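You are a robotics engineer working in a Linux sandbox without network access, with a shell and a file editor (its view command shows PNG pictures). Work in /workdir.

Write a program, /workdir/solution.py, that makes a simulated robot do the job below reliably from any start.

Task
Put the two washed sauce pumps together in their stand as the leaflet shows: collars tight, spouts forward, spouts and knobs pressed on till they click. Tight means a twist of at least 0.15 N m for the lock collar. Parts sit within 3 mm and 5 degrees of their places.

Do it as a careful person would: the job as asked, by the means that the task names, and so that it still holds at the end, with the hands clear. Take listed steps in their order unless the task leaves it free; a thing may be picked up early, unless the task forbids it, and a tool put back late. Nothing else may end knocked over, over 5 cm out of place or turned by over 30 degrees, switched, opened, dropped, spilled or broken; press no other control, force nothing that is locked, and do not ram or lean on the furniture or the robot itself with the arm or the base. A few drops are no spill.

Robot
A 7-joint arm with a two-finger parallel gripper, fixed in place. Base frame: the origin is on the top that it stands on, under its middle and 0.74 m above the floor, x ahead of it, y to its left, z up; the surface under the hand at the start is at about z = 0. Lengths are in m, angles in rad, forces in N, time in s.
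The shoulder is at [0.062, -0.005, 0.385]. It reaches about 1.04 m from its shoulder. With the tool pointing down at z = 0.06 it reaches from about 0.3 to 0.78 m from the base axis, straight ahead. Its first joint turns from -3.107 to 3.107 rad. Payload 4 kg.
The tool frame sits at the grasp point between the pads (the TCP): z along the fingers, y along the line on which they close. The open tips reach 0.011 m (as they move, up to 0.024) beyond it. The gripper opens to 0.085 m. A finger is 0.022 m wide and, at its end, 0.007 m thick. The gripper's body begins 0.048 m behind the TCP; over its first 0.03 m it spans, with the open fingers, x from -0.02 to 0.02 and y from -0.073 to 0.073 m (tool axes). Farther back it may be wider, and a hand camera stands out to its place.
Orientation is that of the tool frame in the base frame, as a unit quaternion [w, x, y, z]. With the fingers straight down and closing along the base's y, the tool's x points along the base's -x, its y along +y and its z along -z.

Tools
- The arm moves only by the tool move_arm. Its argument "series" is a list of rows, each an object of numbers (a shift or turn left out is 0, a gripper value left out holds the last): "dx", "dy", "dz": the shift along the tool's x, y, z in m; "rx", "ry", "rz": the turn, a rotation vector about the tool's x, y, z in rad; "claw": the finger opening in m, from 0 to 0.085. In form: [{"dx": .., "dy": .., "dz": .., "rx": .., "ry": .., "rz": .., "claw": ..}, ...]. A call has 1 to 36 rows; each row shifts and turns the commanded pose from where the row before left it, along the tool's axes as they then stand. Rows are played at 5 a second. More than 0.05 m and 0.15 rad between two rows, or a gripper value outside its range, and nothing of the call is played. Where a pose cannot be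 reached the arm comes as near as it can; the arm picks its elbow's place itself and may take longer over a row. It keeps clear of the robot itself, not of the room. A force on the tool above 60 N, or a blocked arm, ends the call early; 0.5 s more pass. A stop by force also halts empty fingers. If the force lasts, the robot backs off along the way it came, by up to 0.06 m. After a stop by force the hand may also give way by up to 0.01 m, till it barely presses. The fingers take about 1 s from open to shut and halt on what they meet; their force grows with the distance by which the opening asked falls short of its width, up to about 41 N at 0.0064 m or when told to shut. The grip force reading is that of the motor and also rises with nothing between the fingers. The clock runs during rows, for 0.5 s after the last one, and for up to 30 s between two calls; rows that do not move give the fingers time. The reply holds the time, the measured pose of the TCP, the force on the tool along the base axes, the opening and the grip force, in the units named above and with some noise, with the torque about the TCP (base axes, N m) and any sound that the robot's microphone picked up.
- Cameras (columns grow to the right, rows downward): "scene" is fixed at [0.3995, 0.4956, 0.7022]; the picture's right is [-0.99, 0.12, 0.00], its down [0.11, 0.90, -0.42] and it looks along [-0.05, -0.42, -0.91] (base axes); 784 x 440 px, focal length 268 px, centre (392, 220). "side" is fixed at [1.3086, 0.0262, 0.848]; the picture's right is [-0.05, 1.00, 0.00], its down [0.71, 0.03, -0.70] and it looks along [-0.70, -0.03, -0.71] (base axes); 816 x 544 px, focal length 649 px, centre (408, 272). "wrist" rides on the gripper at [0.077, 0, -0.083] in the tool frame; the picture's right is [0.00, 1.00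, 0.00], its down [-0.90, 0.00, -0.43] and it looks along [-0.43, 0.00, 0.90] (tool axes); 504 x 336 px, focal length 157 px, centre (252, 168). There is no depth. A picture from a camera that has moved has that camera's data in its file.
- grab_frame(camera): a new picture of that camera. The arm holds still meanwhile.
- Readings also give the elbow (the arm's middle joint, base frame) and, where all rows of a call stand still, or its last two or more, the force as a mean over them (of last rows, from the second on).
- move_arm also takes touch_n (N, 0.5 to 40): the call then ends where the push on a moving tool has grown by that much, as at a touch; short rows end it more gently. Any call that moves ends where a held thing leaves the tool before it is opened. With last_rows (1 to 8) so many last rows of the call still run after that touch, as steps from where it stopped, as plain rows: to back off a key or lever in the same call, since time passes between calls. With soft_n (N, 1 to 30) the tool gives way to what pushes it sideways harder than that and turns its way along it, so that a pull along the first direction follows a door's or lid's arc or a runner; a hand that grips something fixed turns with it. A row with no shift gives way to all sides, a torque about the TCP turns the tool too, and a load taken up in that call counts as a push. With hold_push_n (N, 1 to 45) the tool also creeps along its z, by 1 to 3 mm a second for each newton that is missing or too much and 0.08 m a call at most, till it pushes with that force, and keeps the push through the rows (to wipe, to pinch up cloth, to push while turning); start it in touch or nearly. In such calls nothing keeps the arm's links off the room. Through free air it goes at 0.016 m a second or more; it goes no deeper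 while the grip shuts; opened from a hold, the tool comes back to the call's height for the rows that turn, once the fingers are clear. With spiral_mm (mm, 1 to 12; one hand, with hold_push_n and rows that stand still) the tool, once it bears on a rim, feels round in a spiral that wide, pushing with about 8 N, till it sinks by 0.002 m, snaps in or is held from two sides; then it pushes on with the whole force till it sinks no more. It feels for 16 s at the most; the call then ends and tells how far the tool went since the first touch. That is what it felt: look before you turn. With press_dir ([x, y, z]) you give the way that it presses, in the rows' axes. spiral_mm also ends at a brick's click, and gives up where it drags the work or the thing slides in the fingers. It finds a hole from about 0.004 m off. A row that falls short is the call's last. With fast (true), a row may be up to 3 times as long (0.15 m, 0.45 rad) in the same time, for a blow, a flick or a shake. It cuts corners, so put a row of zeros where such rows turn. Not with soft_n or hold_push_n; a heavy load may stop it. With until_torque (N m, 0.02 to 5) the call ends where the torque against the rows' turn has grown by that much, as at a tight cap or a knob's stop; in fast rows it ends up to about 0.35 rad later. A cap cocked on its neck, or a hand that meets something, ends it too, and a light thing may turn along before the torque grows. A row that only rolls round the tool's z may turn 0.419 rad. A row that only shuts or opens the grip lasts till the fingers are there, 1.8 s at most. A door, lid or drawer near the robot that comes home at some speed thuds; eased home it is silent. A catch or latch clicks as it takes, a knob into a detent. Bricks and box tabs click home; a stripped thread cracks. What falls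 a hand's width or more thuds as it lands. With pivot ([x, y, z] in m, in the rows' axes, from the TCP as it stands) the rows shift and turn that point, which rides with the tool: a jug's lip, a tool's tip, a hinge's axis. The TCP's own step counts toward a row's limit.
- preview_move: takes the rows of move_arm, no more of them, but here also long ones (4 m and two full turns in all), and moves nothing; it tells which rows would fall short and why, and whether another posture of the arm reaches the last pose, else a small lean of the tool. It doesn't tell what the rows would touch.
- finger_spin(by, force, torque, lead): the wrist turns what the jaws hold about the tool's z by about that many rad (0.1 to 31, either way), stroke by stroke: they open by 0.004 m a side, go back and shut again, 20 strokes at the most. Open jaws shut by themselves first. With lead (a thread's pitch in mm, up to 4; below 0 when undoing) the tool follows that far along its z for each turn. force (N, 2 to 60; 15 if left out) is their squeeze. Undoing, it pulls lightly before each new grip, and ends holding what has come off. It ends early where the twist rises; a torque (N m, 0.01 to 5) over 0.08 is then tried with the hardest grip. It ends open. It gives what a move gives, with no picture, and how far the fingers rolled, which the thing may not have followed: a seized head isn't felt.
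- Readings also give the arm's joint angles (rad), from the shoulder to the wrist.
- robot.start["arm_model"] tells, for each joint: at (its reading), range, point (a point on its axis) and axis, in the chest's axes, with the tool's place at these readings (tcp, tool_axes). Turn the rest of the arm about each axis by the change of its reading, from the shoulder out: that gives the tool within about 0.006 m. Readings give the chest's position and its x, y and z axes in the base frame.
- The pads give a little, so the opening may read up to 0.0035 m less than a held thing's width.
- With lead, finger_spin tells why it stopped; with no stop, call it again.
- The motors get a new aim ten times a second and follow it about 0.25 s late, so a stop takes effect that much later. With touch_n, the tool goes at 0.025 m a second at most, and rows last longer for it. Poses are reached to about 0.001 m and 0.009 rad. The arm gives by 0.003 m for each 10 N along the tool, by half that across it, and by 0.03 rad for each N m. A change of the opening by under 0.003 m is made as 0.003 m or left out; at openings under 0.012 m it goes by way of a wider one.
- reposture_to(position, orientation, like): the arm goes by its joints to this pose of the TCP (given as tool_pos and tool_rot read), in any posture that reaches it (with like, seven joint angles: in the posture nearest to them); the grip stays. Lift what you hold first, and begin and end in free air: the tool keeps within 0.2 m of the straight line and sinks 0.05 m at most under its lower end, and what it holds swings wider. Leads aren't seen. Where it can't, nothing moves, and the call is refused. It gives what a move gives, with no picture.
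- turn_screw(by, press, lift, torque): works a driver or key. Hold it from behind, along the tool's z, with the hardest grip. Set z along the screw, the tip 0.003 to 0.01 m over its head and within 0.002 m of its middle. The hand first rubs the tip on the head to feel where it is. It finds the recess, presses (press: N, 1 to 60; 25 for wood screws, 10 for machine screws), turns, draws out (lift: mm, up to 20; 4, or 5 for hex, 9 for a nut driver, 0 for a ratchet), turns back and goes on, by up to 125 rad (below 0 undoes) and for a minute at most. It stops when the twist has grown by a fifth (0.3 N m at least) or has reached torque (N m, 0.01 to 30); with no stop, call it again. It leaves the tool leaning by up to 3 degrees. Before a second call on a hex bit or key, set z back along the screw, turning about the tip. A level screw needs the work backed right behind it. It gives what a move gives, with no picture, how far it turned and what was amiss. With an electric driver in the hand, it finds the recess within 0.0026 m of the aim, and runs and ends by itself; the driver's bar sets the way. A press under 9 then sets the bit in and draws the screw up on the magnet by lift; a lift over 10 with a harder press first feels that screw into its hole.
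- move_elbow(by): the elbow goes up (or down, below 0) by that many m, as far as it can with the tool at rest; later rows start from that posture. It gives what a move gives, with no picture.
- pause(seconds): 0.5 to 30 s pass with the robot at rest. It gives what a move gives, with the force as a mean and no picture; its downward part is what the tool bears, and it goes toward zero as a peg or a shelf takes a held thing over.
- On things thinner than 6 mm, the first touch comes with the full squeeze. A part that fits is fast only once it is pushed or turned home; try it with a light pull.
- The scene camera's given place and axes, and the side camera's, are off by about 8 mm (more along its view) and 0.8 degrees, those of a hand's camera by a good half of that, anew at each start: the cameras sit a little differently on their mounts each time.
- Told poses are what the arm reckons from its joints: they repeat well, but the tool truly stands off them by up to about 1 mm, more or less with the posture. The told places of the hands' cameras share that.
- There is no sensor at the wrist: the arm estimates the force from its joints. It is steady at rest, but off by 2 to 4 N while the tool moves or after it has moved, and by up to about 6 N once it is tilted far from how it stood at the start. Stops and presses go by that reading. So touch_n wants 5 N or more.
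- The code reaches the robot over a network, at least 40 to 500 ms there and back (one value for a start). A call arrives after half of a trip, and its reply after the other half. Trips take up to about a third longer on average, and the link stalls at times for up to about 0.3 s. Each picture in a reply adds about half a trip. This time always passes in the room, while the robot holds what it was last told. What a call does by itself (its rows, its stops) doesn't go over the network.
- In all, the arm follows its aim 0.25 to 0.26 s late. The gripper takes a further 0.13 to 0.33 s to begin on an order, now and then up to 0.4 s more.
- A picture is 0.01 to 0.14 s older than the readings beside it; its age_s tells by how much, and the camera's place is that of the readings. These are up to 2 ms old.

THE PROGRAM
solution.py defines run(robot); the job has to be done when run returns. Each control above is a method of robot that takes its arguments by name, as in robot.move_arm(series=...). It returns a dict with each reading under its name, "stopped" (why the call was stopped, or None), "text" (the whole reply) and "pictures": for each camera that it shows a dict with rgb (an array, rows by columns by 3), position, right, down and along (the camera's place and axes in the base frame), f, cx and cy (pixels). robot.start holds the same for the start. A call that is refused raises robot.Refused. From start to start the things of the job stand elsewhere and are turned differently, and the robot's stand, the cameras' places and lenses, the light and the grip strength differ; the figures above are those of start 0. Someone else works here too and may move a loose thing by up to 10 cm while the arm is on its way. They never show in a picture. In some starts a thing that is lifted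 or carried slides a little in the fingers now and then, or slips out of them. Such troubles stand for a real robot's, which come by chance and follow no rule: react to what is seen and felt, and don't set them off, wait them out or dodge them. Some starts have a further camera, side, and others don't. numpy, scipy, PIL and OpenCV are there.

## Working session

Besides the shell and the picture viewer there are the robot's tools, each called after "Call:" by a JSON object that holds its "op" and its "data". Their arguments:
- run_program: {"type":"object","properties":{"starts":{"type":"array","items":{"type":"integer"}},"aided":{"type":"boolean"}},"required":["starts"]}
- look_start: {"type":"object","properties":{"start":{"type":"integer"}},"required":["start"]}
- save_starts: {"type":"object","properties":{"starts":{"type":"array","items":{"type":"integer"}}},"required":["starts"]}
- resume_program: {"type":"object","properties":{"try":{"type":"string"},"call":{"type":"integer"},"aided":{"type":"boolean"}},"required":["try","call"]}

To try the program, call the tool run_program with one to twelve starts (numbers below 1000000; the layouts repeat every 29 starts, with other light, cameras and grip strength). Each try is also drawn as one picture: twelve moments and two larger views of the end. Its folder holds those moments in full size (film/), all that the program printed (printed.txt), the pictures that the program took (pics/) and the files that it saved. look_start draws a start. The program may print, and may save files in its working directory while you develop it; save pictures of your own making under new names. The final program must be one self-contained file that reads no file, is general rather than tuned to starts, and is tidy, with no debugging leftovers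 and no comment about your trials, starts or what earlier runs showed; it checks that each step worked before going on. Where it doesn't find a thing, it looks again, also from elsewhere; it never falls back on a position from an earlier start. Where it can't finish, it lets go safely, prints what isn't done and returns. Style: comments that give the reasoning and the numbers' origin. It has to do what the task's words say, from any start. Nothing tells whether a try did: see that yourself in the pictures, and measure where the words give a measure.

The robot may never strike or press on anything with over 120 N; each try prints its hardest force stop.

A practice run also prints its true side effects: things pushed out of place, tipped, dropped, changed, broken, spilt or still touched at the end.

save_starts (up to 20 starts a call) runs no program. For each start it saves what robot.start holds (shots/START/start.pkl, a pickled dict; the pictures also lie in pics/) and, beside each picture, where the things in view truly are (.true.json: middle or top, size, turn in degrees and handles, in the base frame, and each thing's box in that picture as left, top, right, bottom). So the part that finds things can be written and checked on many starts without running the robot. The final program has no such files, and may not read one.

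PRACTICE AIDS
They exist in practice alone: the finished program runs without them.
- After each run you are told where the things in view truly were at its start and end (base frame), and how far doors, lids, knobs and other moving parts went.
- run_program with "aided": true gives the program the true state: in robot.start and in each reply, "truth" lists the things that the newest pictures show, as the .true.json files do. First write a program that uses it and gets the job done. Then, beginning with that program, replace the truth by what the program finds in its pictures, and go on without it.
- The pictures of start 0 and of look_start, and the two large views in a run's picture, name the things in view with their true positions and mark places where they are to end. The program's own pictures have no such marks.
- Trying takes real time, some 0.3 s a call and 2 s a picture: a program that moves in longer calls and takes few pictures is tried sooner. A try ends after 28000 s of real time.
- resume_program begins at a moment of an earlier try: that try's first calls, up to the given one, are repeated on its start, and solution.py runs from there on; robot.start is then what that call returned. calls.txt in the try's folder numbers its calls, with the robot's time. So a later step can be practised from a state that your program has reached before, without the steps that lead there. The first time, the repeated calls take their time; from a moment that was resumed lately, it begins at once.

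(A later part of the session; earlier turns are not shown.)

```bash
cd /workdir && cat src/k_job.py
```

```text
# ---------------------------------------------------------------------------
# The job, in the leaflet's order.
# ---------------------------------------------------------------------------

NECK, NIPPLE = -17, 32
# How each part sits, in mm in the frame of the cover: x, the height of its foot, from how far
# above that it can touch what is there already, its play to each side, and from how far up it
# finds its seat by itself.
FITTINGS = {
    JAR: (0, -18, 39, 2.5, 0),
    COVER: (0, 0, 90, 1.5, 0),
    # No finger fits into the bore: the ball is let go in its mouth, and runs down to its seat.
    BALL: (NECK, 108, 2, 3.0, 0),
    PLUNGER: (NECK, 28, 82, 0.8, 0),
    COLLAR: (NECK, 101, 64, 1.2, 0),
    RING: (NECK, 115, 50, 0.8, 2.5),
    RED_KNOB: (NECK, 157, 8, 0.8, 0),
    YELLOW_KNOB: (NECK, 157, 8, 0.8, 0),
    VALVE: (NIPPLE, 94, 8.7, 1.0, 0),
    SPOUT: (NIPPLE, 95, 21, 0.8, 0),
}
ON_THE_ROD = (COLLAR, RING, RED_KNOB, YELLOW_KNOB)
# The collar goes down by this much on its thread, whose pitch is 2.5 mm.
THREAD = 4 * MM
# Push fits take up to 45 N. The robot stops by itself at 60 N.
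PUSHES = (32, 45, 52)
# What is pushed home while it is still held. A valve is only snug, and doesn't click.
PUSHED_HOME = {SPOUT: PUSHES, VALVE: (18,)}


class Pump:
    """One bay of the stand, and the parts that are mounted in it."""

    def __init__(self, room, stand, y, knob):
        self.room, self.stand, self.knob = room, stand, knob
        self.bay = flat(0, y, 8 * MM)
        self.parts, self.offsets, self.done = {}, {}, set()

    def place(self, kind):
        x, z, entry, play, slack = np.array(FITTINGS[kind]) * MM
        if kind is JAR:
            return Place(self.stand, self.bay, entry, play)
        if kind is COVER:
            jar = self.parts[JAR]
            forward = np.pi * (jar.T[:3, 0] @ self.stand.T[:3, 0] < 0)
            return Place(jar, flat(0, 0, -FITTINGS[JAR][1] * MM, forward), entry, play)
        return Place(self.parts[COVER], flat(x, 0, z), entry, play, slack, 4 * MM * (kind is not BALL),
                     self.parts[PLUNGER] if kind in ON_THE_ROD else None, kind is SPOUT)

    def measure(self):
        """Look at the pump after it was touched, which may have shifted it in its bay."""
        room = self.room
        views = [room.snap()]
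        point = apply(self.stand.T @ self.bay, EZ * 0.12)
        with contextlib.suppress(Trouble):
            views.append(room.look_at(point, 0.19, self.stand.T[:3, :3] @ (EZ + 0.5 * EX), views,
                                      self.parts.get(COVER)))
        if COVER in self.parts:
            fit(self.parts[COVER], views, room.others(), spread(3, 0.5, 0.2, 3), COARSE)
        for kind, offset in self.offsets.items():
            self.parts[kind].T = self.parts[COVER].T @ offset
        if PLUNGER in self.parts:
            fit(self.parts[PLUNGER], views, room.others(), spread(0.4, 0.3, 0.7, 1))
        return views

    def accept(self, thing, offset):
        thing.mounted, self.parts[thing.kind] = True, thing
        if thing.kind is COVER:
            self.offsets[JAR] = inv(offset)
        elif thing.kind is not JAR:
            self.offsets[thing.kind] = offset
            thing.T = self.parts[COVER].T @ offset

    def sits(self, thing):
        """Whether a thing's pose is that of its place. Small parts show their lean poorly, but
        can't lean much without standing high."""
        kind, T = thing.kind, self.place(thing.kind).T
        askew = min(gap(T @ like, thing.T)[1] for like in likenesses(kind)) if kind.turns else tilt_of(thing.T)
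        return norm(thing.middle - apply(T, kind.middle)) < 5 * MM and askew < max(4 * DEG, 4 * MM / kind.radius)

    def choose(self, kind):
        """The loose part to take next. One that went missing is looked for first, lest it be in the way."""
        room, place = self.room, self.place(kind)
        if kind in missing_parts(room):
            try:
                hunt(room, kind, [place.T @ turn(EZ, spin) for spin in SPINS[:24 if kind is SPOUT else 1]])
            except Trouble:
                if not room.loose(kind):
                    raise
        return min(room.loose(kind), key=lambda t: t.failures + norm(t.middle - place.T[:3, 3])
                   - 9 * (distance_between(t, place.host) < 5 * MM))

    def bring(self, kind):
        """Take a loose part of that kind to its place; by way of a rest if no one grip does it."""
        room, place, thing = self.room, self.place(kind), self.choose(kind)
        thing.failures += 1
        for _ in range(5):
            inspect(room, thing)
            if self.sits(thing):
                return thing
            plan = reach_for(room, self.ways(thing, place))
            if plan is None:
                make_room(room, thing)
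                continue
            take(room, thing, plan)
            set_down(room, plan.place, plan.release, PUSHED_HOME.get(kind, ()) if plan.wish is place else ())
            if plan.wish is place:
                return thing
            thing.failures = 0
        raise Trouble(f'the {kind.name} could not be brought to its place')

    def ways(self, thing, place):
        """Plans that take a thing to its place, or to a rest on the way there; the easiest first."""
        room, kind = self.room, thing.kind
        yield from itertools.islice(itertools.takewhile(lambda plan: plan.cost < REGRIP + 2,
                                                        plans(room, thing, [place])), 4)
        if kind is SPOUT:
            # It may also wait on its own nipple, turned aside; but there it might click on too soon.
            aside = [place.after(turn(EZ, spin), firm=False, beyond=0, onward=REGRIP) for spin in SPINS]
            ready = vacant(room, thing, peg_places(room) + aside)
        else:
            ready = open_places(room, thing, UPRIGHT)
        ready = list(leading_to(room, thing, ready, [place]))
        # Where the hand can't get at it the right way, it first has to be laid down another way.
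        lying = [rest for rest in all_rests(room, thing) if tilt_of(rest.T) > DEG]
        yield from sure_plans(room, thing, [place, *ready, *leading_to(room, thing, lying, ready)])

    def mount(self, kind):
        """Put a part in its place, and see that it is there."""
        room, place = self.room, self.place(kind)
        room.arm.clicked = False
        if kind is BALL:
            # One that slipped right over the bore has most likely fallen in.
            over = BALL in missing_parts(room) and norm((room.lost.get(BALL, 9) - place.T[:3, 3])[:2]) < 10 * MM
            return self.check_ball(None if over else self.bring(BALL))
        thing = self.bring(kind)
        clicked = room.arm.clicked
        views = self.measure()
        others = room.others(thing)
        fit(thing, views, others, spread(2, 3, 2, 3), COARSE)
        thing.views = views
        if not clicked and belief(thing, views, others) < 0.25:
            room.lose(thing)
            raise Trouble(f'the {kind.name} is not seen in its place')
        if not clicked and not self.sits(thing):
            raise Trouble(f'the {kind.name} does not sit right')
        self.accept(thing, place.offset)
        if kind is SPOUT and clicked:
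            self.done.add('spout pressed on')
        if kind is self.knob and clicked:
            self.done.add('knob pressed on')

    def check_ball(self, ball):
        """The bore is too dark to see into. The ball is in if it isn't seen anywhere round the pump."""
        room, point = self.room, self.place(BALL).T[:3, 3]
        room.things = room.others(ball)
        room.lost.pop(BALL, None)
        views = self.measure()
        stray = find_near(room, BALL, point, views, 0.16)
        room.things.append(stray or Thing(BALL, np.eye(4)))
        if stray:
            raise Trouble('the ball missed the bore')
        self.accept(room.things[-1], flat(NECK * MM, 0, 6 * MM))

    def come_over(self, height, opening):
        """Go to just above an upright pose on the pump's axis, with the fingers' tips at that
        height in the cover's frame; gives the pose."""
        room = self.room
        point = apply(self.parts[COVER].T, (NECK * MM, 0, height))
        tools = [pose(point, rot(spin * EZ) @ DOWN) for spin in SPINS]
        start = room.arm.chart()
        for tool in sorted(tools, key=lambda T: strain(T) + 0.3 * travel_cost(start, T))[:8]:
            way = room.way_to(backed(tool, BACK_OFF), opening)
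            if way and room.arm.can_follow(way + [tool]):
                room.arm.follow(way, opening)
                return tool
        raise Trouble('the hand could not get over the pump')

    def collar_height(self, views):
        """How far the collar stands above where it is tight."""
        collar, cover = self.parts[COLLAR], self.parts[COVER]
        fit(collar, views, self.room.others(), spread(0.5, 3, 0.5, 1), COARSE)
        return (inv(cover.T) @ collar.T)[2, 3] - FITTINGS[COLLAR][1] * MM + THREAD

    def tighten(self):
        """Screw the collar down with twice the twist that counts as tight."""
        room, arm, width = self.room, self.room.arm, COLLAR.holds[0][2]
        # The tips stay 5 mm above the collar's foot, and so clear of the nipple as they go round.
        tool = self.come_over(self.offsets[COLLAR][2, 3] + 5 * MM + tip_reach(width), width + 16 * MM)
        close_on(room, tool, width)
        for _ in range(2):
            tight = arm.spin(by=15, force=20, torque=0.35, lead=2.5)
            if arm.stop:
                break
        arm.jaws(width + 20 * MM)
        left_at = arm.T
        arm.follow([backed(arm.T, BACK_OFF + 0.01)], stride=0.02)
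        high = self.collar_height(self.measure())
        self.offsets[COLLAR] = flat(NECK * MM, 0, FITTINGS[COLLAR][1] * MM - THREAD + max(high, 0) * (high > 2 * MM))
        if tight and high > 2 * MM:
            # It has jammed before its seat: back it off by a turn, to start the thread anew.
            close_on(room, self.come_over((inv(self.parts[COVER].T) @ left_at)[2, 3], width + 16 * MM), width)
            arm.spin(by=-6, force=30, lead=-2.5)
            arm.jaws(width + 16 * MM)
            arm.follow([backed(arm.T, BACK_OFF + 0.01)], stride=0.02)
        if not tight or high > 2 * MM:
            raise Trouble('the collar is not tight on its seat')

    def centre(self):
        """Screwing and pressing drag the pump about in its bay. Slide it back to the middle."""
        room, arm, cover = self.room, self.room.arm, self.parts[COVER]
        home = Place(self.stand, self.bay @ up(-FITTINGS[JAR][1] * MM))
        for _ in range(2):
            goal = shifted(home.T, EZ * (cover.T[2, 3] - home.T[2, 3]))
            if norm((goal - cover.T)[:2, 3]) < 1.5 * MM and abs(wrap(yaw_of(goal) - yaw_of(cover.T))) < 2 * DEG:
                return
            stay = [Place(cover, np.eye(4), -HOVER, firm=True)]
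            plan = reach_for(room, plans(room, cover, stay, 0, along=self.parts[JAR]))
            if plan is None:
                return
            close_on(room, plan.tool, plan.hold[2])
            motion = flat(*goal[:3, 3], yaw_of(goal)) @ inv(flat(*cover.T[:3, 3], yaw_of(cover.T)))
            target = motion @ plan.tool
            # The jar lags by its play under the cover: go a little beyond, and come back.
            beyond = shifted(target, unit((goal - cover.T)[:3, 3]) * 0.7 * MM)
            arm.play([blend(arm.T, beyond, 0.5), beyond, beyond, target])
            arm.settle(target)
            arm.jaws(plan.opening)
            arm.follow([backed(arm.T, BACK_OFF)], stride=0.02)
            cover.T = goal
            self.measure()

    def press_knob(self):
        """The knob takes more force than the pads hold by friction, so the shut tips push it."""
        arm = self.room.arm
        top = self.offsets[self.knob][2, 3] + self.knob.points[:, 2].max()
        tool = self.come_over(top + tip_reach(0), 0.0)
        arm.clicked = False
        arm.follow([backed(tool, 8 * MM)], stride=0.02)
        arm.settle(backed(tool, 5 * MM))
        if arm.feel(backed(tool, -6 * MM), 7):
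            arm.press(PUSHES)
        arm.follow([backed(tool, BACK_OFF)], stride=0.02)
        if not arm.clicked:
            raise Trouble('the knob did not click')

    def press_spout(self):
        """For a spout that did not click when it was put on: grip it again, and push."""
        room, spout = self.room, self.parts[SPOUT]
        plan = reach_for(room, plans(room, spout, [Place(spout, np.eye(4), -HOVER, firm=True)], lift=0))
        if plan is None:
            raise Trouble('no grip on the spout was found')
        close_on(room, plan.tool, plan.hold[2])
        room.arm.clicked = False
        room.arm.press(PUSHES)
        room.arm.jaws(plan.opening)
        room.arm.follow([backed(room.arm.T, BACK_OFF)], stride=0.02)
        if not room.arm.clicked:
            raise Trouble('the spout did not click')

    def steps(self):
        """The leaflet's pictures 2 to 10, each as named steps."""
        def mounting(kind):
            return f'{kind.name} in place', functools.partial(self.mount, kind)

        return [[mounting(JAR)], [mounting(COVER)], [mounting(BALL)], [mounting(PLUNGER)],
                [mounting(COLLAR), ('collar tight', self.tighten), ('centred', self.centre)],
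                [mounting(RING)], [mounting(self.knob), ('knob pressed on', self.press_knob)],
                [mounting(VALVE)], [mounting(SPOUT), ('spout pressed on', self.press_spout)],
                [('centred at the end', self.centre)]]


def clear_round_stand(room, pumps):
    """Once the pumps stand, the hand may not get at a small part right beside them. Such a part
    is laid on a mat while the stand is still empty."""
    stand = pumps[0].stand
    for thing in room.others():
        if thing.kind in KIT and thing.kind not in (JAR, COVER) and distance_between(thing, stand) < 0.05:
            ghosts = [Thing(kind, stand.T @ pump.bay @ flat(x * MM, 0, (z - FITTINGS[JAR][1]) * MM))
                      for pump in pumps for kind, (x, z, *_) in FITTINGS.items() if kind is not SPOUT]
            room.things += ghosts
            later = next(plans(room, thing, all_rests(room, thing)), None)
            del room.things[-len(ghosts):]
            if later is None or later.cost > 3:
                move_aside(room, thing, all_rests(room, thing))


def recover(room, trouble):
    """Leave the hand empty, and out from between things."""
    arm = room.arm
    if room.held and not isinstance(trouble, Slipped):
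        try:
            put_aside(room)
        except Trouble as more:
            trouble = more
    if room.held and not isinstance(trouble, Slipped):
        # No way back: lower it to whatever is beneath.
        with contextlib.suppress(Trouble):
            arm.feel(shifted(arm.T, -EZ * arm.T[2, 3]), 7)
    if room.held:
        thing, room.held = room.held, None
        thing.T = arm.T @ room.in_hand
        room.lose(thing)
    if arm.shut:
        with contextlib.suppress(Trouble):
            arm.jaws(min(max(arm.width + 10 * MM, 0.02), 0.085))
    with contextlib.suppress(Trouble):
        for _ in range(4):
            if room.obstacles().hand_room(arm.T, arm.width) < 10 * MM:
                arm.follow([backed(arm.T, 0.03)], stride=0.02)


def persevere(room, action, tries):
    """Carry out a step, and after trouble start it anew. Gives the last trouble if it never worked."""
    while True:
        try:
            action()
            return None
        except Trouble as trouble:
            recover(room, trouble)
            # A search of the whole bench is thorough; two in vain are enough.
            tries -= 4 if isinstance(trouble, Missing) else 1
            if tries <= 0:
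                return trouble
            print(f'Trying again, as {trouble}.')


def assemble(room, pumps):
    """Do each picture of the leaflet for both pumps. Gives what is left undone."""
    persevere(room, functools.partial(clear_round_stand, room, pumps), 3)
    steps = [(pump, *step) for picture in zip(*(pump.steps() for pump in pumps))
             for pump, some in zip(pumps, picture) for step in some]
    for number, (pump, name, action) in enumerate(steps):
        trouble = None if name in pump.done else persevere(room, action, 7)
        if trouble:
            return [f'{name} ({pump.knob.name} pump)' for pump, name, _ in steps[number:]], trouble
        pump.done.add(name)
    return [], None


def run(robot):
    room = Room(robot)
    undone, trouble = ['all steps'], persevere(room, functools.partial(survey, room), 3)
    if trouble is None:
        stand = room.of(STAND)[0]
        undone, trouble = assemble(room, [Pump(room, stand, room.ketchup, RED_KNOB),
                                          Pump(room, stand, -room.ketchup, YELLOW_KNOB)])
    # Leave the hand open, and higher than anything on the bench.
    with contextlib.suppress(Trouble):
        here = room.arm.chart()
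        room.arm.follow(chart_line(here, at_height(here, max(here[2], 0.36))))
        room.arm.jaws(0.085)
    if undone:
        print(f'Stopped, as {trouble}. Not done: {", ".join(undone)}.')
    else:
        print('Both pumps are assembled.')
```

```bash
cd /workdir && cat src/e_arm.py src/f_room.py
```

```text
# ---------------------------------------------------------------------------
# The arm: what it reaches, and its moves.
# ---------------------------------------------------------------------------

class Trouble(Exception):
    """A step went wrong; looking again and starting the step anew may mend it."""


class Slipped(Trouble):
    """The part has left the hand."""


class Missing(Trouble):
    """A part was not found anywhere on the bench."""


# From the arm's model: the shoulder, and the lengths to elbow, wrist and TCP.
SHOULDER = np.array([0.06, 0, 0.385])
UPPER_ARM, FOREARM, HAND_LENGTH = 0.4208, 0.3143, 0.3095
# The elbow's range puts the wrist 0.244 to 0.735 m from the shoulder; some is kept to spare.
NEAREST, FARTHEST = 0.252, 0.725
DOWN = np.diag([-1.0, 1, -1])


def to_chart(T):
    """A tool pose as the arm feels it: the wrist's radius and bearing, the TCP's height, and
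    the tool's roll and lean against that bearing. The last joint's stop lies at roll 0, so a
    straight line between two such points never runs into it."""
    wrist = T[:3, 3] - HAND_LENGTH * T[:3, 2] - SHOULDER
    bearing = np.arctan2(wrist[1], wrist[0])
    R = rot(-bearing * EZ) @ T[:3, :3]
    lean = between(-EZ, R[:, 2])
    roll = yaw_of(lean.T @ R @ DOWN) % (2 * np.pi)
    return np.array([norm(wrist[:2]), bearing, T[2, 3], roll, *cv2.Rodrigues(lean)[0][:2, 0]])


def from_chart(point):
    """The inverse; a wrist out of reach is drawn in to the nearest radius that it has."""
    radius, bearing, height, roll = point[:4]
    R = rot(bearing * EZ) @ rot([*point[4:], 0]) @ rot(roll * EZ) @ DOWN
    rise = height - HAND_LENGTH * R[2, 2] - SHOULDER[2]
    limits = np.array([NEAREST - 4 * MM, FARTHEST + 4 * MM])
    radius = np.clip(radius, *np.sqrt(np.maximum(limits ** 2 - rise ** 2, 0)))
    p = SHOULDER + radius * np.array([np.cos(bearing), np.sin(bearing), 0]) + HAND_LENGTH * R[:, 2]
    return pose((p[0], p[1], height), R)


def strain(T):
    """How awkward tool poses are with the elbow up: 0 for easy, infinite if out of reach."""
    axis = T[..., :3, 2]
    wrist = T[..., :3, 3] - HAND_LENGTH * axis - SHOULDER
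    far, out = norm(wrist), unit(wrist * (1, 1, 0))
    cosine = (UPPER_ARM ** 2 + far ** 2 - FOREARM ** 2) / (2 * UPPER_ARM * far)
    lift = (np.arcsin(wrist[..., 2] / far) + np.arccos(np.clip(cosine, -1, 1)))[..., None]
    forearm = unit(wrist - UPPER_ARM * (np.cos(lift) * out + np.sin(lift) * EZ))
    side = np.cross(EZ, out)
    Q = np.stack([np.cross(side, forearm), side, forearm], -2) @ T[..., :3, :3]
    bend = np.arccos(np.clip(Q[..., 2, 2], -1, 1))
    # Joints 5 and 7 share the twist. With the wrist nearly straight, joint 5 need not turn.
    twist = -np.arctan2(Q[..., 1, 0] - Q[..., 0, 1], Q[..., 0, 0] + Q[..., 1, 1])
    fifth = np.arctan2(-Q[..., 1, 2], np.abs(Q[..., 0, 2]) + 0.1) * np.sign(Q[..., 0, 2])
    seventh = np.maximum(np.abs(wrap(twist - np.pi) - fifth), np.abs(wrap(twist - np.pi)))

    def ramp(value, easy, limit):
        share = np.maximum((value - easy) / (limit - easy), 0)
        return np.where(share > 1, np.inf, 2 * share ** 2)

    # Joint 6 ends at 2.04 rad and joint 7 at 3.05 rad.
    return (ramp(far, 0.67, FARTHEST) + ramp(far, 0.30, NEAREST) + ramp(bend, 1.6, 1.95)
            + ramp(seventh, 2.1, 2.8) + ramp(np.abs(fifth), 0.7, 2.2))


def shifted(T, by):
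    return pose(by) @ T


def row_count(A, B, stride=0.046):
    """Rows needed between two poses: one may hold 0.05 m and 0.15 rad."""
    distance, angle = gap(A, B)
    return max(distance / stride, angle / 0.135)


def as_rows(T, poses):
    rows = []
    for goal in poses:
        step = inv(T) @ goal
        values = map(float, (*step[:3, 3], *rotvec(step[:3, :3])))
        rows.append(dict(zip(('dx', 'dy', 'dz', 'rx', 'ry', 'rz'), values)))
        T = goal
    return rows


class Arm:
    def __init__(self, robot):
        self.robot = robot
        self.mount = np.zeros(6)
        self.clicked = self.shut = False
        self.read(robot.start)
        # The places told with the pictures are some mm off those that the tool's readings give.
        # The readings are what the arm moves by, so the camera's place is worked out from them.
        self.lens = inv(self.T) @ told_pose(robot.start['pictures']['wrist'])

    def call(self, control, **arguments):
        try:
            return getattr(self.robot, control)(**arguments)
        except self.robot.Refused as refusal:
            raise Trouble(f'{control} was refused ({refusal})') from refusal

    def move(self, rows, **options):
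        self.read(self.call('move_arm', series=rows, **options))

    def read(self, reply):
        turned = Rotation.from_quat(np.roll(reply['tool_rot'], -1)).as_matrix()
        self.T = pose(reply['tool_pos'], turned)
        self.width = min(max(reply['gripper_width'], 0), 0.085)
        self.reply, self.stop = reply, reply['stopped'] or ''
        self.clicked |= any(sound in str(reply.get('heard')) for sound in ('snap', 'click'))
        if 'left the tool' in self.stop:
            raise Slipped('the part slipped out of the fingers')

    def chart(self):
        """The present chart point; the last joint tells on which side of its stop it is."""
        point = to_chart(self.T)
        roll = self.reply['joint angles'][6] + np.pi
        point[3] += 2 * np.pi * round((roll - point[3]) / (2 * np.pi))
        return point

    def play(self, poses, claw=None, **options):
        """Go through poses that lie a row apart. A touch that was asked for ends it quietly."""
        for first in range(0, len(poses), 36):
            rows = as_rows(self.T, poses[first:first + 36])
            if claw is not None:
                rows[0]['claw'] = float(claw)
            self.move(rows, **options)
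            if self.stop and 'as was asked' in self.stop:
                return
            if self.stop:
                raise Trouble(f'the arm was stopped ({self.stop})')
            if any('out of reach' in key for key in self.reply):
                raise Trouble('a pose was out of reach')

    def follow(self, path, claw=None, stride=0.046, **options):
        """Go along a path from the present pose, easing in and out."""
        path = [self.T] + list(path)
        marks = np.cumsum([0] + [row_count(a, b, stride) + 1e-6 for a, b in zip(path, path[1:])])
        speeds = np.r_[0.5, np.ones(int(np.ceil(max(marks[-1] - 1.2, 0)))), 0.5, 0.2]
        places = np.interp(np.cumsum(speeds) / speeds.sum() * marks[-1], marks, range(len(path)))
        places = [(min(int(p), len(path) - 2), p) for p in places]
        self.play([blend(path[k], path[k + 1], p - k) for k, p in places], claw, **options)

    def settle(self, T):
        """A move ends about 1 mm off; small moves that follow take most of that out."""
        for _ in range(3):
            distance, angle = gap(self.T, T)
            if distance < 0.35 * MM and angle < 0.3 * DEG:
                return
            self.follow([T]) if row_count(self.T, T) > 0.2 else self.play([T])

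    def feel(self, T, force=8):
        """Creep towards a pose; whether something stopped the tool on the way."""
        count = int(np.ceil(row_count(self.T, T, 4 * MM)))
        self.play([blend(self.T, T, (k + 1) / count) for k in range(count)], touch_n=force)
        return bool(self.stop)

    def jaws(self, opening):
        self.shut = opening == 0
        self.move([{'claw': float(opening)}])

    def press(self, forces):
        """Push straight down, harder each time, until something clicks; then ease off."""
        idle = self.reply['force'][2]
        down = [float(v) for v in self.T[:3, :3].T @ -EZ]
        for force in forces:
            if self.clicked:
                break
            if force <= 45:
                self.move([{'dz': 0.0}] * 9, hold_push_n=force, press_dir=down)
            else:
                # Beyond what the robot holds by itself: the arm gives by 0.3 mm or more a newton.
                lacking = force - (self.reply['force'][2] - idle)
                self.play([shifted(self.T, -EZ * np.clip(lacking, 0, 12) * 0.3 * MM)] * 4)
        for _ in range(4):
            load = self.reply['force'][2] - idle
            if load > 7:
                self.play([shifted(self.T, EZ * load * 0.25 * MM)])

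    def spin(self, **arguments):
        """Turn what is in the fingers, stroke by stroke; whether it came to the twist asked for."""
        self.read(self.call('finger_spin', **arguments))
        return 'rose to the torque' in self.stop

    def can_follow(self, path):
        """Ask the robot whether it would keep to a path; it knows its own elbow best."""
        pick = np.unique(np.linspace(0, len(path) - 1, 30).round().astype(int))
        with contextlib.suppress(Trouble):
            rows = as_rows(self.T, [path[k] for k in pick])
            return 'would fall short' not in self.call('preview_move', series=rows)
        return False

    def snap(self):
        """A picture from the hand, once that has come to rest."""
        self.read(self.call('pause', seconds=0.5))
        picture = self.call('grab_frame', camera='wrist')['pictures']['wrist']
        return View(picture, self.T @ self.lens, self.mount, self.T, self.width)


# ---------------------------------------------------------------------------
# The room: what stands where, free ways through it, and places to look from.
# ---------------------------------------------------------------------------

# Room to spare on the way: the arm cuts corners by about a centimetre at full speed.
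TRAVEL_ROOM = 18 * MM


class Obstacles:
    """Points on everything that the hand has to keep clear of, over a level floor."""

    def __init__(self, things, floor=0.0):
        self.points = np.vstack([apply(t.T, t.kind.points) for t in things])
        self.things, self.floor = things, floor

    def tree(self):
        return cKDTree(self.points)

    def around(self, point, radius):
        """The same, but quicker to ask, for a hand that stays near a point."""
        near = copy.copy(self)
        near.points = self.points[norm(self.points - point) < radius]
        return near

    def room(self, shape, corners, T, enough):
        """How far a shape at a pose is from them; more than enough is not worked out."""
        world = apply(T, corners)
        low, high = world.min(0) - enough, world.max(0) + enough
        P = self.points
        for k in (2, 0, 1):
            P = P[(P[:, k] > low[k]) & (P[:, k] < high[k])]
        least = min(world[:, 2].min() - self.floor, enough)
        if low[2] < MAT_TOP:
            least = min(least, (world[:, 2] - ground_under(world, self.things)).min())
        return min(least, shape.distance(apply(inv(T), P)).min()) if len(P) else least

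    def hand_room(self, T, width, load=None, enough=TRAVEL_ROOM):
        """The same for the hand, and for a load in it: a kind and its pose in the tool frame."""
        shape = hand(round(width / MM))
        least = self.room(shape, shape.corners, T, enough)
        if load:
            least = min(least, self.room(load[0], load[0].points, T @ load[1], enough))
        return least


def at_height(point, height):
    return np.r_[point[:2], height, point[3:]]


def chart_points(a, b):
    """From one chart point to another, both included, about half a row apart."""
    change = np.abs(b - a)
    length = norm(change[:3] * (1, max(a[0], b[0]) + 0.2, 1)) + HAND_LENGTH * norm(change[4:])
    return np.linspace(a, b, int(max(length / 0.025, (change[1] + change[3]) / 0.12)) + 2)


def chart_line(*corners):
    """Poses along straight lines between chart points, the first left out."""
    return [from_chart(p) for a, b in zip(corners, corners[1:]) for p in chart_points(a, b)[1:]]


def route(start, goal, obstacles, width, load=None):
    """A free way from a chart point to a pose, or None. A part is carried low over the bench and
    raised only where it has to be, since one that falls from high up can bounce off the bench."""
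    end = to_chart(goal)

    def free(poses, needed=TRAVEL_ROOM - 2 * MM):
        return all(obstacles.hand_room(T, width, load) >= needed for T in poses)

    def way_out(point):
        """A spot at or beside a point from which the hand can go straight up; under the leaning
        leaflet it can't. Next to the point itself the way can't have more room than that has."""
        needed = min(obstacles.hand_room(from_chart(point), width, load) - 2 * MM, 4 * MM)
        for reach, angle in [(0, 0), *itertools.product((0.03, 0.06, 0.1), np.arange(8) * np.pi / 4)]:
            spot = point + np.r_[reach * np.cos(angle), reach * np.sin(angle) / point[0], np.zeros(4)]
            if free(chart_line(point, spot, at_height(spot, max(spot[2], 0.33))), needed):
                return spot
        return None

    direct = chart_line(start, end)
    if (load is None or end[2] < start[2]) and free(direct):
        return direct[:-1] + [goal]
    first, last = way_out(start), way_out(end)
    if first is None or last is None:
        return None
    points = chart_points(first, at_height(last, first[2]))
    for k in range(1, len(points)):
        while not free([from_chart(points[k])]):
            points[k:, 2] += 0.015
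            if points[k, 2] > 0.56:
                return None
    # Each climb is a steep ramp that ends a step early, so that a cut corner does no harm.
    points[:, 2] = np.r_[points[1:, 2], max(points[-1, 2], last[2])]
    for k in range(len(points) - 2, -1, -1):
        points[k, 2] = max(points[k, 2], points[k + 1, 2] - 0.04)
    # The ramps may lead under something that overhangs; then the way goes over at its full height.
    for over in (points, [at_height(first, points[-1, 2]), points[-1]], [at_height(p, 0.42) for p in (first, last)]):
        if free(chart_line(*over)[:-1], 10 * MM):
            return chart_line(start, first, *over, last, end)[:-1] + [goal]
    return None


def travel_cost(start, T):
    """Roughly the seconds that it takes from a chart point to a pose."""
    change = np.abs(to_chart(T) - start)
    return max(norm(change[:3] * (1, 0.5, 1)) / 0.23, (change[3] + norm(change[4:])) / 0.67)


def tool_turns():
    """Tool orientations to choose from: upright, or leaning by 20 or 40 degrees."""
    leans = [np.eye(3)] + [rot(lean * DEG * np.array([np.cos(a), np.sin(a), 0]))
                           for lean in (20, 40) for a in np.arange(8) * np.pi / 4]
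    return np.array([lean @ rot(a * EZ) @ DOWN for lean in leans for a in np.arange(12) * np.pi / 6])


TOOL_TURNS = tool_turns()
# The camera's place in the tool frame, and a line of sight from it that the fingers leave
# free: 17 degrees off the tool's axis, a little above the middle of the picture.
LENS, SIGHT = np.array([0.077, 0, -0.083]), np.array([-0.29, 0, 0.957])


class Room:
    """What the robot knows of the things round it, and its moves among them."""

    def __init__(self, robot):
        self.arm = Arm(robot)
        # What the survey finds: the things, and the y of the ketchup bay in the stand's frame.
        self.things, self.ketchup = [], None
        # The part in the hand, its pose there, the hold on it, and the tool's pose when it was taken.
        self.held = self.in_hand = self.hold = self.origin = None
        # Where a part of each kind was last known to be, and a height that the hand keeps above.
        self.lost, self.floor = {}, 0.0

    def of(self, kind):
        return [t for t in self.things if t.kind is kind]

    def loose(self, kind):
        return [t for t in self.of(kind) if not t.mounted]

    def lose(self, thing):
        self.things.remove(thing)
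        self.lost[thing.kind] = thing.middle

    def others(self, *left_out):
        return [t for t in self.things if t is not self.held and t not in left_out]

    def obstacles(self, *left_out):
        return Obstacles(self.others(*left_out), self.floor)

    def load(self):
        return self.held and (self.held.kind, self.in_hand)

    def snap(self):
        view = self.arm.snap()
        if self.held:
            self.held.T = view.tool @ self.in_hand
            view.held = Thing(self.held.kind, self.held.T)
        return view

    def way_to(self, T, opening=None):
        width = max(self.arm.width, opening or 0)
        return route(self.arm.chart(), T, self.obstacles(), width, self.load())

    def travel(self, T, opening=None):
        way = self.way_to(T, opening)
        if way is None:
            raise Trouble('no free way was found')
        self.arm.follow(way, opening)

    def look_at(self, point, distance=0.2, wish=EZ, unlike=(), target=None, side=np.zeros(3)):
        """Take a picture of a point from about that far and from about the wished direction,
        from another one than these earlier pictures, with the camera on that side of the hand."""
        toward = np.tile(-TOOL_TURNS @ SIGHT, (3, 1))
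        extra = np.repeat([0, 0.06, 0.13], len(TOOL_TURNS))
        eyes = point + toward * (distance + extra)[:, None]
        poses = np.tile(np.eye(4), (len(eyes), 1, 1))
        poses[:, :3, :3] = np.tile(TOOL_TURNS, (3, 1, 1))
        poses[:, :3, 3] = eyes - poses[:, :3, :3] @ LENS
        cost = strain(poses) + 25 * extra + 12 * (1 - toward @ unit(wish)) + 3 * (1 + poses[:, 2, 2])
        cost -= 6 * poses[:, :3, 0] @ side
        for view in unlike:
            apart = np.arccos(np.clip(toward @ unit(view.T[:3, 3] - point), -1, 1))
            cost += 4 * np.maximum(1 - apart / (30 * DEG), 0)
        start, obstacles = self.arm.chart(), self.obstacles()
        order = [k for k in np.argsort(cost) if np.isfinite(cost[k])]
        order.sort(key=lambda k: cost[k] + 0.35 * travel_cost(start, poses[k]))
        blocks = [(t.kind, inv(t.T)) for t in self.others(target)]
        tries = 0
        for k in order:
            ahead = point + 0.02 * toward[k]
            if (obstacles.hand_room(poses[k], self.arm.width, self.load()) < TRAVEL_ROOM
                    or any(kind.hides(apply(back, [ahead]), apply(back, eyes[k]))[0]
                           for kind, back in blocks)):
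                continue
            way = self.way_to(poses[k])
            if way and self.arm.can_follow(way):
                self.arm.follow(way)
                return self.snap()
            tries += 1
            if tries > 10:
                break
        raise Trouble('no place to look from was found')
```

```bash
cd /workdir && cat src/i_grasp.py src/h_survey.py; sed -n 14,42p src/g_find.py
```

```text
# ---------------------------------------------------------------------------
# Choosing a grip that suits both where a part lies and where it is to go.
# ---------------------------------------------------------------------------

SPINS = np.arange(24) * 15 * DEG
# The hand comes in and backs off along its axis by this much, and lifts a part by that much:
# enough to draw a cover out of its holder, which is 33 mm deep.
BACK_OFF, LIFT = 55 * MM, 45 * MM
# A part waits this far above its host while the camera looks past it.
HOVER = 35 * MM


@dataclasses.dataclass(eq=False)
class Place:
    """Where a part is to be set down: a pose in the frame of its host."""

    host: Thing
    offset: np.ndarray
    entry: float = 0.0    # from how far above that pose the two can touch
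    play: float = 0.0     # the room to each side on the way in; 0 on open ground
    slack: float = 0.0    # how far above that pose the part may be let go
    beyond: float = 4 * MM  # how far the hand aims past it; that is enough to make a touch of 7 N
    guide: Thing = None   # a rod that the part has to be threaded on first
    firm: bool = False    # whether only the kind's first hold will do
    onward: float = 0.0   # if the part only waits here: the cost of the rest of the way
    goals: tuple = ()     # and the places that it may go on to

    @property
    def T(self):
        return self.host.T @ self.offset

    @property
    def shallow(self):
        return 5 * MM < self.entry < 10 * MM

    def after(self, motion, **changes):
        return dataclasses.replace(self, offset=self.offset @ motion, **changes)


def likenesses(kind):
    """The turns of a part, in its own frame, that change nothing."""
    return [turn(EZ, angle) for angle in SPINS[::24 // (kind.turns or 24)]]


def alike(kind, T):
    """All poses that a part may be taken to have: a ball has no axis, and a ring no top."""
    poses = [T @ like for like in likenesses(kind)]
    if kind is BALL:
        poses += [turned(kind, P, rot(lean * DEG * P[:3, 1])) for P in poses for lean in (-40, -20, 20, 40)]
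    if kind is RING and tilt_of(T) > 60 * DEG:
        poses += [turned(kind, P, rot(np.pi * P[:3, 0])) for P in poses]
    return np.array(poses)


def backed(T, by):
    return T @ up(-by)


class Grips:
    """All ways to hold a kind: tool poses in its frame, their holds, and what speaks against each."""

    def __init__(self, kind):
        self.kind, self.fitting, rows = kind, {}, []
        for hold in kind.holds:
            a, b, width, closing, cost = hold
            axis, length, tip = unit(b - a), norm(b - a), tip_reach(width)
            if closing is None:
                sides = [rot(axis * spin) @ EY for spin in (SPINS if kind.turns else SPINS[:1])]
            else:
                sides = [closing, -closing]
            # What is thin and lies low has to be pinched by a corner of the pads: the steps are finer.
            thin = 5 * MM < width < 25 * MM and kind is not PLUNGER
            asides = (0, -4, 4, -6, 6, -8, 8) if thin else (0, -7, 7)
            depths = np.arange(-3, 13, 1.5) if thin else (-6, -3, 0, 3, 5, 7, 10, 14)
            for pitch, aside, deep in itertools.product(SPINS, asides, depths):
                # The hold's line in the plane of the pads, which are 22 mm wide and 37 mm long.
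                middle = np.array([aside * MM, 0, tip - deep * MM])
                line = middle + np.outer(np.linspace(-0.5, 0.5, 21) * length, rot(-pitch * EY) @ -EZ)
                line = line[(np.abs(line[:, 0]) < 11 * MM) & (line[:, 2] < tip) & (line[:, 2] > tip - 37 * MM)]
                contact = length * len(line) / 21
                if contact < min(5 * MM, 0.99 * length):
                    continue
                margin = min(11 * MM - abs(line[:, 0].mean()), tip - line[:, 2].mean())
                if margin < 2.4 * MM:
                    continue
                against = (cost + 2.5 * max(1 - contact / min(length, 14 * MM), 0)
                           + 2.5 * max(1 - margin / (6 * MM), 0) + 0.03 * abs(aside))
                for y in sides:
                    R = np.array([np.cross(y, -axis), y, -axis]).T @ rot(pitch * EY)
                    rows.append((pose((a + b) / 2 - R @ middle, R), hold, against))
        self.T, self.cost = np.array([row[0] for row in rows]), np.array([row[2] for row in rows])
        self.holds = [row[1] for row in rows]
        self.width = np.array([hold[2] for hold in self.holds])
        self.firm = np.array([hold is kind.holds[0] for hold in self.holds])

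    def room(self, k, gap, back=0.0):
        """How far the part is from the hand, opened by gap on each side and backed off."""
        if (k, gap, back) not in self.fitting:
            P = apply(inv(backed(self.T[k], back)), self.kind.points)
            self.fitting[k, gap, back] = hand(round((self.width[k] + 2 * gap) / MM)).distance(P).min()
        return self.fitting[k, gap, back]


grips_of = functools.lru_cache(maxsize=None)(Grips)


# Balls that lie within the hand (x, y, z, radius): a quick way to rule out most poses.
HAND_CORE = np.array([(0, 0, -139, 47), (0, 0, -258, 58), (0, 0, -67, 23), (0, 46, -67, 23), (0, -46, -67, 23),
                      (85, 0, -95, 16), (60, 29, -150, 20), (60, -29, -150, 20), (-45, 0, -95, 15)]) * MM


def awkwardness(tools, width, rise, obstacles):
    """What speaks against tool poses that have to be reached from that much higher up."""
    lean = 1 + tools[..., 2, 2]
    # The fingers' lowest corner has to stay above the table; at 80 degrees of lean the hand does not.
    low = (tools[..., 2, 3] + tools[..., 2, 2] * tip_reach(width) - np.abs(tools[..., 2, 0]) * 11 * MM
           - np.abs(tools[..., 2, 1]) * (width / 2 + 10 * MM))
    low -= ground_under(tools[..., :3, 3] + tools[..., :3, 2] * tip_reach(width)[:, None], obstacles.things)
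    cost = np.where((low < MM) | (lean > 0.85), np.inf, 6 * lean)
    there = tools[np.isfinite(cost)]
    raised, back = there.copy(), there.copy()
    raised[:, 2, 3] += rise
    back[:, :3, 3] -= BACK_OFF * there[:, :3, 2]
    cost[np.isfinite(cost)] += np.max([strain(T) for T in (there, raised, back)], 0)
    for *centre, radius in HAND_CORE:
        P = tools[np.isfinite(cost)][:, :3] @ (*centre, 1)
        hit = (P[:, 2] < radius) | np.isfinite(obstacles.tree.query(P, distance_upper_bound=radius)[0])
        cost[np.isfinite(cost)] += np.where(hit, np.inf, 0)
    return cost


def place_costs(grips, place, obstacles, usable=True):
    """What speaks against each grip at a place."""
    usable = usable & (grips.firm | (not place.firm))
    cost = np.full(len(grips.T), np.inf)
    cost[usable] = place.onward + awkwardness(shifted(place.T, EZ * place.slack) @ grips.T[usable],
                                              grips.width[usable], place.entry + HOVER, obstacles)
    return cost


def free_gap(grips, k, tool, obstacles, gaps, rise=0.0):
    """The widest of these gaps beside a part with which the hand is free at a pose and on its
    way to or from there; None if there is none."""
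    width = grips.width[k]

    def free(T, opening, needed):
        return obstacles.hand_room(T, opening, enough=needed + MM) >= needed

    if not all(free(shifted(tool, EZ * h), width, 1.2 * MM) for h in np.arange(0, rise + MM, 15 * MM)):
        return None
    for gap in gaps:
        gap = min(gap, (0.085 - width) / 2)
        if free(tool, width + gap, 1.2 * MM) and all(
                free(backed(tool, back), width + 2 * gap, (1.2 + 50 * back) * MM)
                and grips.room(k, gap, back) > min(gap - MM, 2 * MM) for back in np.arange(4) * BACK_OFF / 3):
            return gap
    return None


PICK_GAPS, RELEASE_GAPS = (11 * MM, 7 * MM, 4 * MM), (6 * MM, 3 * MM)


@dataclasses.dataclass
class Plan:
    """One grip that takes a part from where it lies to a place."""

    cost: float
    hold: tuple
    part: np.ndarray    # the pose that the part is taken to have
    tool: np.ndarray    # the tool's pose on it
    opening: float      # of the fingers, as they come in
    release: float      # and as they leave
    wish: Place         # the place as it was asked for
    place: Place        # the same, turned as suits the grip


def plans(room, thing, wishes, lift=LIFT, start=None, along=None):
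    """Ways to lift a thing and bring it to any of these places in one grip, the easiest first.
    start is a pose to reckon from instead of its present one, along a thing that goes with it."""
    kind, grips, obstacles = thing.kind, grips_of(thing.kind), room.obstacles(thing, along)
    parts = alike(kind, thing.T if start is None else start)
    places = [wish.after(like) for wish in wishes for like in likenesses(kind)]
    if not places:
        return
    picks = parts[:, None] @ grips.T
    pick_cost = awkwardness(picks, grips.width, lift, obstacles)
    pick_cost += 0.1 * (3 - np.sum(picks[..., :3, :3] * room.arm.T[:3, :3], (-1, -2)))
    place_cost = np.array([place_costs(grips, place, obstacles, np.isfinite(pick_cost.min(0))) for place in places])
    for place, cost in zip(places, place_cost):
        # The camera should see the host, with no tall neighbour in between.
        if place.play:
            mouth = apply(place.T, EZ * (place.entry + 2 * MM))
            eyes = (place.T @ grips.T[np.isfinite(cost)])[:, :3] @ (*LENS, 1) + EZ * (place.entry + HOVER)
            for other in room.others(thing, place.host, place.guide):
                if other.mounted and norm(other.middle - mouth) < 0.15:
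                    back = inv(other.T)
                    cost[np.isfinite(cost)] += 1.5 * other.kind.hides(apply(back, eyes), apply(back, mouth), 0)
    pick_order, place_order = pick_cost.argsort(0), place_cost.argsort(0)
    near_pick = obstacles.around(parts[0, :3, 3], 0.52)

    @functools.lru_cache(maxsize=None)
    def pick_gap(k, i):
        return free_gap(grips, k, picks[i, k], near_pick, PICK_GAPS, lift)

    @functools.lru_cache(maxsize=None)
    def release_gap(k, j):
        tool = shifted(places[j].T, EZ * places[j].slack) @ grips.T[k]
        return free_gap(grips, k, tool, obstacles, RELEASE_GAPS, places[j].entry + HOVER)

    def enter(k, a, b):
        if a < len(parts) and b < len(places):
            cost = grips.cost[k] + pick_cost[pick_order[a, k], k] + place_cost[place_order[b, k], k]
            if np.isfinite(cost):
                heapq.heappush(queue, (cost, k, a, b, False))

    # The costly checks are made only for the most promising grip at a time.
    queue = []
    for k in range(len(grips.T)):
        enter(k, 0, 0)
    for _ in range(12000):
        if not queue:
            return
        cost, k, a, b, checked = heapq.heappop(queue)
        i, j = pick_order[a, k], place_order[b, k]
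        if checked:
            openings = grips.width[k] + 2 * np.array([pick_gap(k, i), release_gap(k, j)])
            over = shifted(places[j].T, EZ * (places[j].entry + HOVER)) @ grips.T[k]
            if not lift or route(to_chart(shifted(picks[i, k], EZ * lift)), over, obstacles, grips.width[k],
                                 (kind, inv(grips.T[k]))):
                yield Plan(cost, grips.holds[k], parts[i], picks[i, k], *openings,
                           wishes[j * len(wishes) // len(places)], places[j])
            enter(k, a + 1, b)
        elif grips.room(k, 0.6 * MM) < 0:
            continue
        elif pick_gap(k, i) is None:
            enter(k, a + 1, b)
        elif release_gap(k, j) is None:
            enter(k, a, b + 1)
        else:
            narrow = max(PICK_GAPS[0] - pick_gap(k, i), 0) + max(RELEASE_GAPS[0] - release_gap(k, j), 0)
            heapq.heappush(queue, (cost + 0.2 * narrow / MM, k, a, b, True))


# Setting a part down and taking it anew costs as much as a rather awkward grip.
REGRIP = 5


def leading_to(room, thing, rests, goals):
    """Those of the rests from which one grip seems to take a thing to any of the goals, each
    with the cost of that."""
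    kind, grips, obstacles = thing.kind, grips_of(thing.kind), room.obstacles(thing)
    ahead = np.min([place_costs(grips, goal.after(like), obstacles) + grips.cost
                    for goal in goals for like in likenesses(kind)], 0, initial=np.inf)
    usable = np.isfinite(ahead)
    for rest in rests if usable.any() else ():
        tools = alike(kind, rest.T)[:, None] @ grips.T[usable]
        cost = awkwardness(tools, grips.width[usable], LIFT, obstacles) + ahead[usable]
        if np.isfinite(cost).any():
            yield dataclasses.replace(rest, onward=rest.onward + REGRIP + cost.min(), goals=goals)


def sure_plans(room, thing, places):
    """A few plans for each of the places, but for a rest only if the way on is really free."""
    places = list(places)
    for _ in range(14):
        some = list(itertools.islice(plans(room, thing, places), 3))
        if not some:
            return
        wish = some[0].wish
        places.remove(wish)
        if not wish.goals or next(plans(room, thing, wish.goals, start=wish.T), None):
            yield from (plan for plan in some if plan.wish is wish)


def open_places(room, thing, down):
    """The two roomiest spots on the mats where a thing may be set down for a new grip."""
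    kind, others = thing.kind, room.others(thing)
    points = np.vstack([apply(t.T, t.kind.points) for t in others])
    points = points[points[:, 2] > MAT_TOP + 2 * MM, :2]
    spots = []
    for mat in (t for t in others if t.kind in MAT_PLACES):
        for x, y in itertools.product(np.arange(-4, 6) * 0.02, np.arange(-3, 4) * 0.02):
            clear = norm(points - apply(mat.T, (x, y, 0))[:2]).min()
            spots.append((clear, mat, flat(x, y)))
    spots = [max((s for s in spots if s[1].kind is mat), key=lambda s: s[0]) for mat in MAT_PLACES]
    rest = resting(kind, np.array(down, float), MAT_TOP)
    wide = norm(apply(rest, kind.points)[:, :2]).max()
    headings = SPINS[:1] if kind.turns == 0 and abs(down[2]) > 0.99 else SPINS[::2]
    return [Place(mat, at @ turn(EZ, heading) @ rest, slack=2 * MM * (kind.radius < 30 * MM))
            for clear, mat, at in spots if clear > wide + 8 * MM for heading in headings]


def peg_places(room):
    """A spout can't stand; it waits on one of the mat's pegs, which are 13 mm high."""
    mat = room.of(PARTS_MAT)[0]
    return [Place(mat, flat(x * MM, y * MM, MAT_TOP, heading), 13 * MM, 0.9 * MM, 2.5 * MM)
            for x, y in SPOUT_PEGS for heading in SPINS]


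def vacant(room, thing, places):
    """Those of the places where the thing would be clear of all but its host."""
    return [place for place in places
            if all(overlap(Thing(thing.kind, place.T), other) < -3 * MM
                   for other in room.others(thing, place.host) if not (other.kind is VALVE and other.mounted))]


def all_rests(room, thing):
    """Everywhere that a thing can wait, in any way that it can lie."""
    rests = [rest for down in thing.kind.rests + thing.kind.falls for rest in open_places(room, thing, down)]
    return rests + (vacant(room, thing, peg_places(room)) if thing.kind is SPOUT else [])


# ---------------------------------------------------------------------------
# The survey: one look over the whole bench.
# ---------------------------------------------------------------------------

# The patch of the table that the job takes up, in the stand's frame.
BENCH = (-0.33, -0.56), (0.27, 0.58)


def locate_bench(room):
    """The stand's frame, roughly: from the first pictures, or else by looking round."""
    arm = room.arm
    views = [View(picture, told_pose(picture), np.zeros(6), *((arm.T, arm.width) if name == 'wrist' else ()))
             for name, picture in arm.robot.start['pictures'].items()]
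    arm.follow([shifted(arm.T, EZ * max(0.34 - arm.T[2, 3], 0.01))], 0.085)
    for bearing in (0, 45, -45, 90, -90, None):
        frame, share = find_bench(views)
        if share > 0.3:
            return frame
        if bearing is not None:
            views.append(room.look_at(rot(bearing * DEG * EZ) @ EX * 0.5, 0.45))
    raise Trouble('the two green mats were not found')


def look_over(room, frame, distance):
    """Two rows of pictures, a fifth of a metre apart, so that each spot shows in several."""
    ys = np.linspace(-0.42, 0.42, 5) * (-1 if apply(inv(frame), room.arm.T[:3, 3])[1] > 0 else 1)
    stops = [(0.08, y, EX) for y in ys] + [(-0.13, y, EY * np.sign(y + 0.01)) for y in ys[::-1]]
    views = []
    for x, y, lean in stops:
        with contextlib.suppress(Trouble):
            views.append(room.look_at(apply(frame, (x, y, 0)), distance, frame[:3, :3] @ (EZ + 0.35 * lean)))
    return views


def missing_parts(room):
    return {kind: count - len(room.of(kind)) for kind, count in KIT.items() if len(room.of(kind)) < count}


def search_bench(room, frame, views, fallen=False):
    """Add the parts that are still missing, where these pictures show them."""
    sweep = Sweep(views, frame, *BENCH, 3 * MM)
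    room.things += find_parts(sweep, room.others(), missing_parts(room), fallen)


def read_labels(stand, views):
    """Turn the stand's frame to face the way that its labels do; gives the y of the bay with the
    red label. The labels are 80 by 20 mm, halfway up the bays' front walls."""
    def share(colour, x, y):
        P = apply(stand.T, [(x * 63.5 * MM, (y * BAY_PITCH / 2 + along) * MM, z * MM)
                            for along in range(-24, 25, 4) for z in range(18, 35, 4)])
        shown = [(view, P[view.shows(P, [stand])]) for view in views]
        return max([view.at(view.mask(colour), view.project(Q)[None]).mean() for view, Q in shown
                    if len(Q) > 20], default=0)

    readings = {(x, y): share('red', x, y) + max(share('yellow', x, -y), share('orange', x, -y))
                for x in (1, -1) for y in (1, -1)}
    x, y = max(readings, key=readings.get)
    if readings[x, y] < 0.25:
        return None
    stand.T = stand.T @ turn(EZ, np.pi * (x < 0))
    return x * y * BAY_PITCH / 2 * MM


def survey(room):
    """Find everything, and which bay is for ketchup."""
    # Until the things are known, the hand keeps above the tallest, the leaflet (0.27 m).
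    room.things, room.floor = [Thing(PEDESTAL, np.eye(4))], 0.285
    frame = locate_bench(room)
    views = look_over(room, frame, 0.39)
    find_pads(views)
    fixtures = find_fixtures(views, frame, room.arm.mount)
    if min(support(thing, views, fixtures)[0] for thing in fixtures) < 0.33:
        views += look_over(room, fixtures[0].T, 0.45)
        fixtures = find_fixtures(views, frame, room.arm.mount)
    stand = fixtures[0]
    room.things += fixtures + find_neighbours(views, stand)
    search_bench(room, stand.T, views)
    # A part that wasn't found may be in the way; a jar or a plunger is up to 0.15 m high.
    room.floor = 0.15 * bool(missing_parts(room))
    # Near pictures with the hand turned all round lay bare how the camera is mounted.
    start = room.arm.chart()
    rolls = np.array([60, 140, 220, 300])[::1 if start[3] < np.pi else -1] * DEG
    bearing = to_chart(pose(stand.middle, DOWN))[1]
    near = []
    for roll in rolls:
        side = rot((bearing + roll) * EZ) @ -EX
        near.append(room.look_at(stand.middle, 0.19, EZ + 0.4 * side, target=stand, side=side))
    near.append(room.look_at(stand.middle, 0.22, stand.T[:3, :3] @ (EZ + EX), target=stand))
    level = fixtures[:3] + [t for t in room.things if t.kind in (COLLAR, RING) and tilt_of(t.T) < DEG]
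    for thing in level:
        thing.views = views + near
    calibrate(room.arm.mount, level, room.things, COARSE + (1.5, 1.5))
    ketchup = read_labels(stand, near)
    if ketchup is None:
        near.append(room.look_at(stand.middle, 0.22, stand.T[:3, :3] @ (EZ - EX), target=stand))
        ketchup = read_labels(stand, near + views)
    if ketchup is None:
        raise Trouble("the stand's labels could not be read")
    if missing_parts(room):
        search_bench(room, stand.T, look_over(room, stand.T, 0.28))
    room.ketchup, room.floor = ketchup, 0.0
        x, y = np.meshgrid(*(np.arange(n) * cell for n in self.size))
        self.x, self.y = (x + low[0]).astype(np.float32), (y + low[1]).astype(np.float32)
        self.layers = {}

    def _laid(self, z, source):
        """Each picture's source on the plane, with a weight that favours near, steep sight."""
        to_frame = np.array([[self.cell, 0, self.low[0]], [0, self.cell, self.low[1]],
                             [0, 0, z], [0, 0, 1]])
        for view in self.views:
            lens = np.array([[view.f, 0, view.centre[0]], [0, view.f, view.centre[1]], [0, 0, 1]])
            H = lens @ (inv(view.T) @ self.frame @ to_frame)[:3]
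            eye = apply(inv(self.frame), view.T[:3, 3]).tolist()
            rise = eye[2] - z
            weight = rise ** 4 / ((self.x - eye[0]) ** 2 + (self.y - eye[1]) ** 2 + rise ** 2) ** 3
            ahead = cv2.warpPerspective(view.clear(), H, self.size, flags=cv2.WARP_INVERSE_MAP)
            depth = (inv(view.T) @ self.frame)[2].tolist()
            weight *= ahead * (depth[0] * self.x + depth[1] * self.y + depth[2] * z + depth[3] > 0)
            yield weight, cv2.warpPerspective(source(view), H, self.size, borderMode=cv2.BORDER_REPLICATE,
                                              flags=cv2.WARP_INVERSE_MAP | cv2.INTER_LINEAR)

    def colour(self, name, z):
        total, weights = 0, 0.05
        for weight, mask in self._laid(z, lambda view: view.mask(name)):
            total, weights = total + weight * mask, weights + weight
        return total / weights

    def edges(self, level, heading):
        """Evidence of an edge in a plane (levels are 6 mm apart) along one of 12 headings."""
        if level not in self.layers:
```

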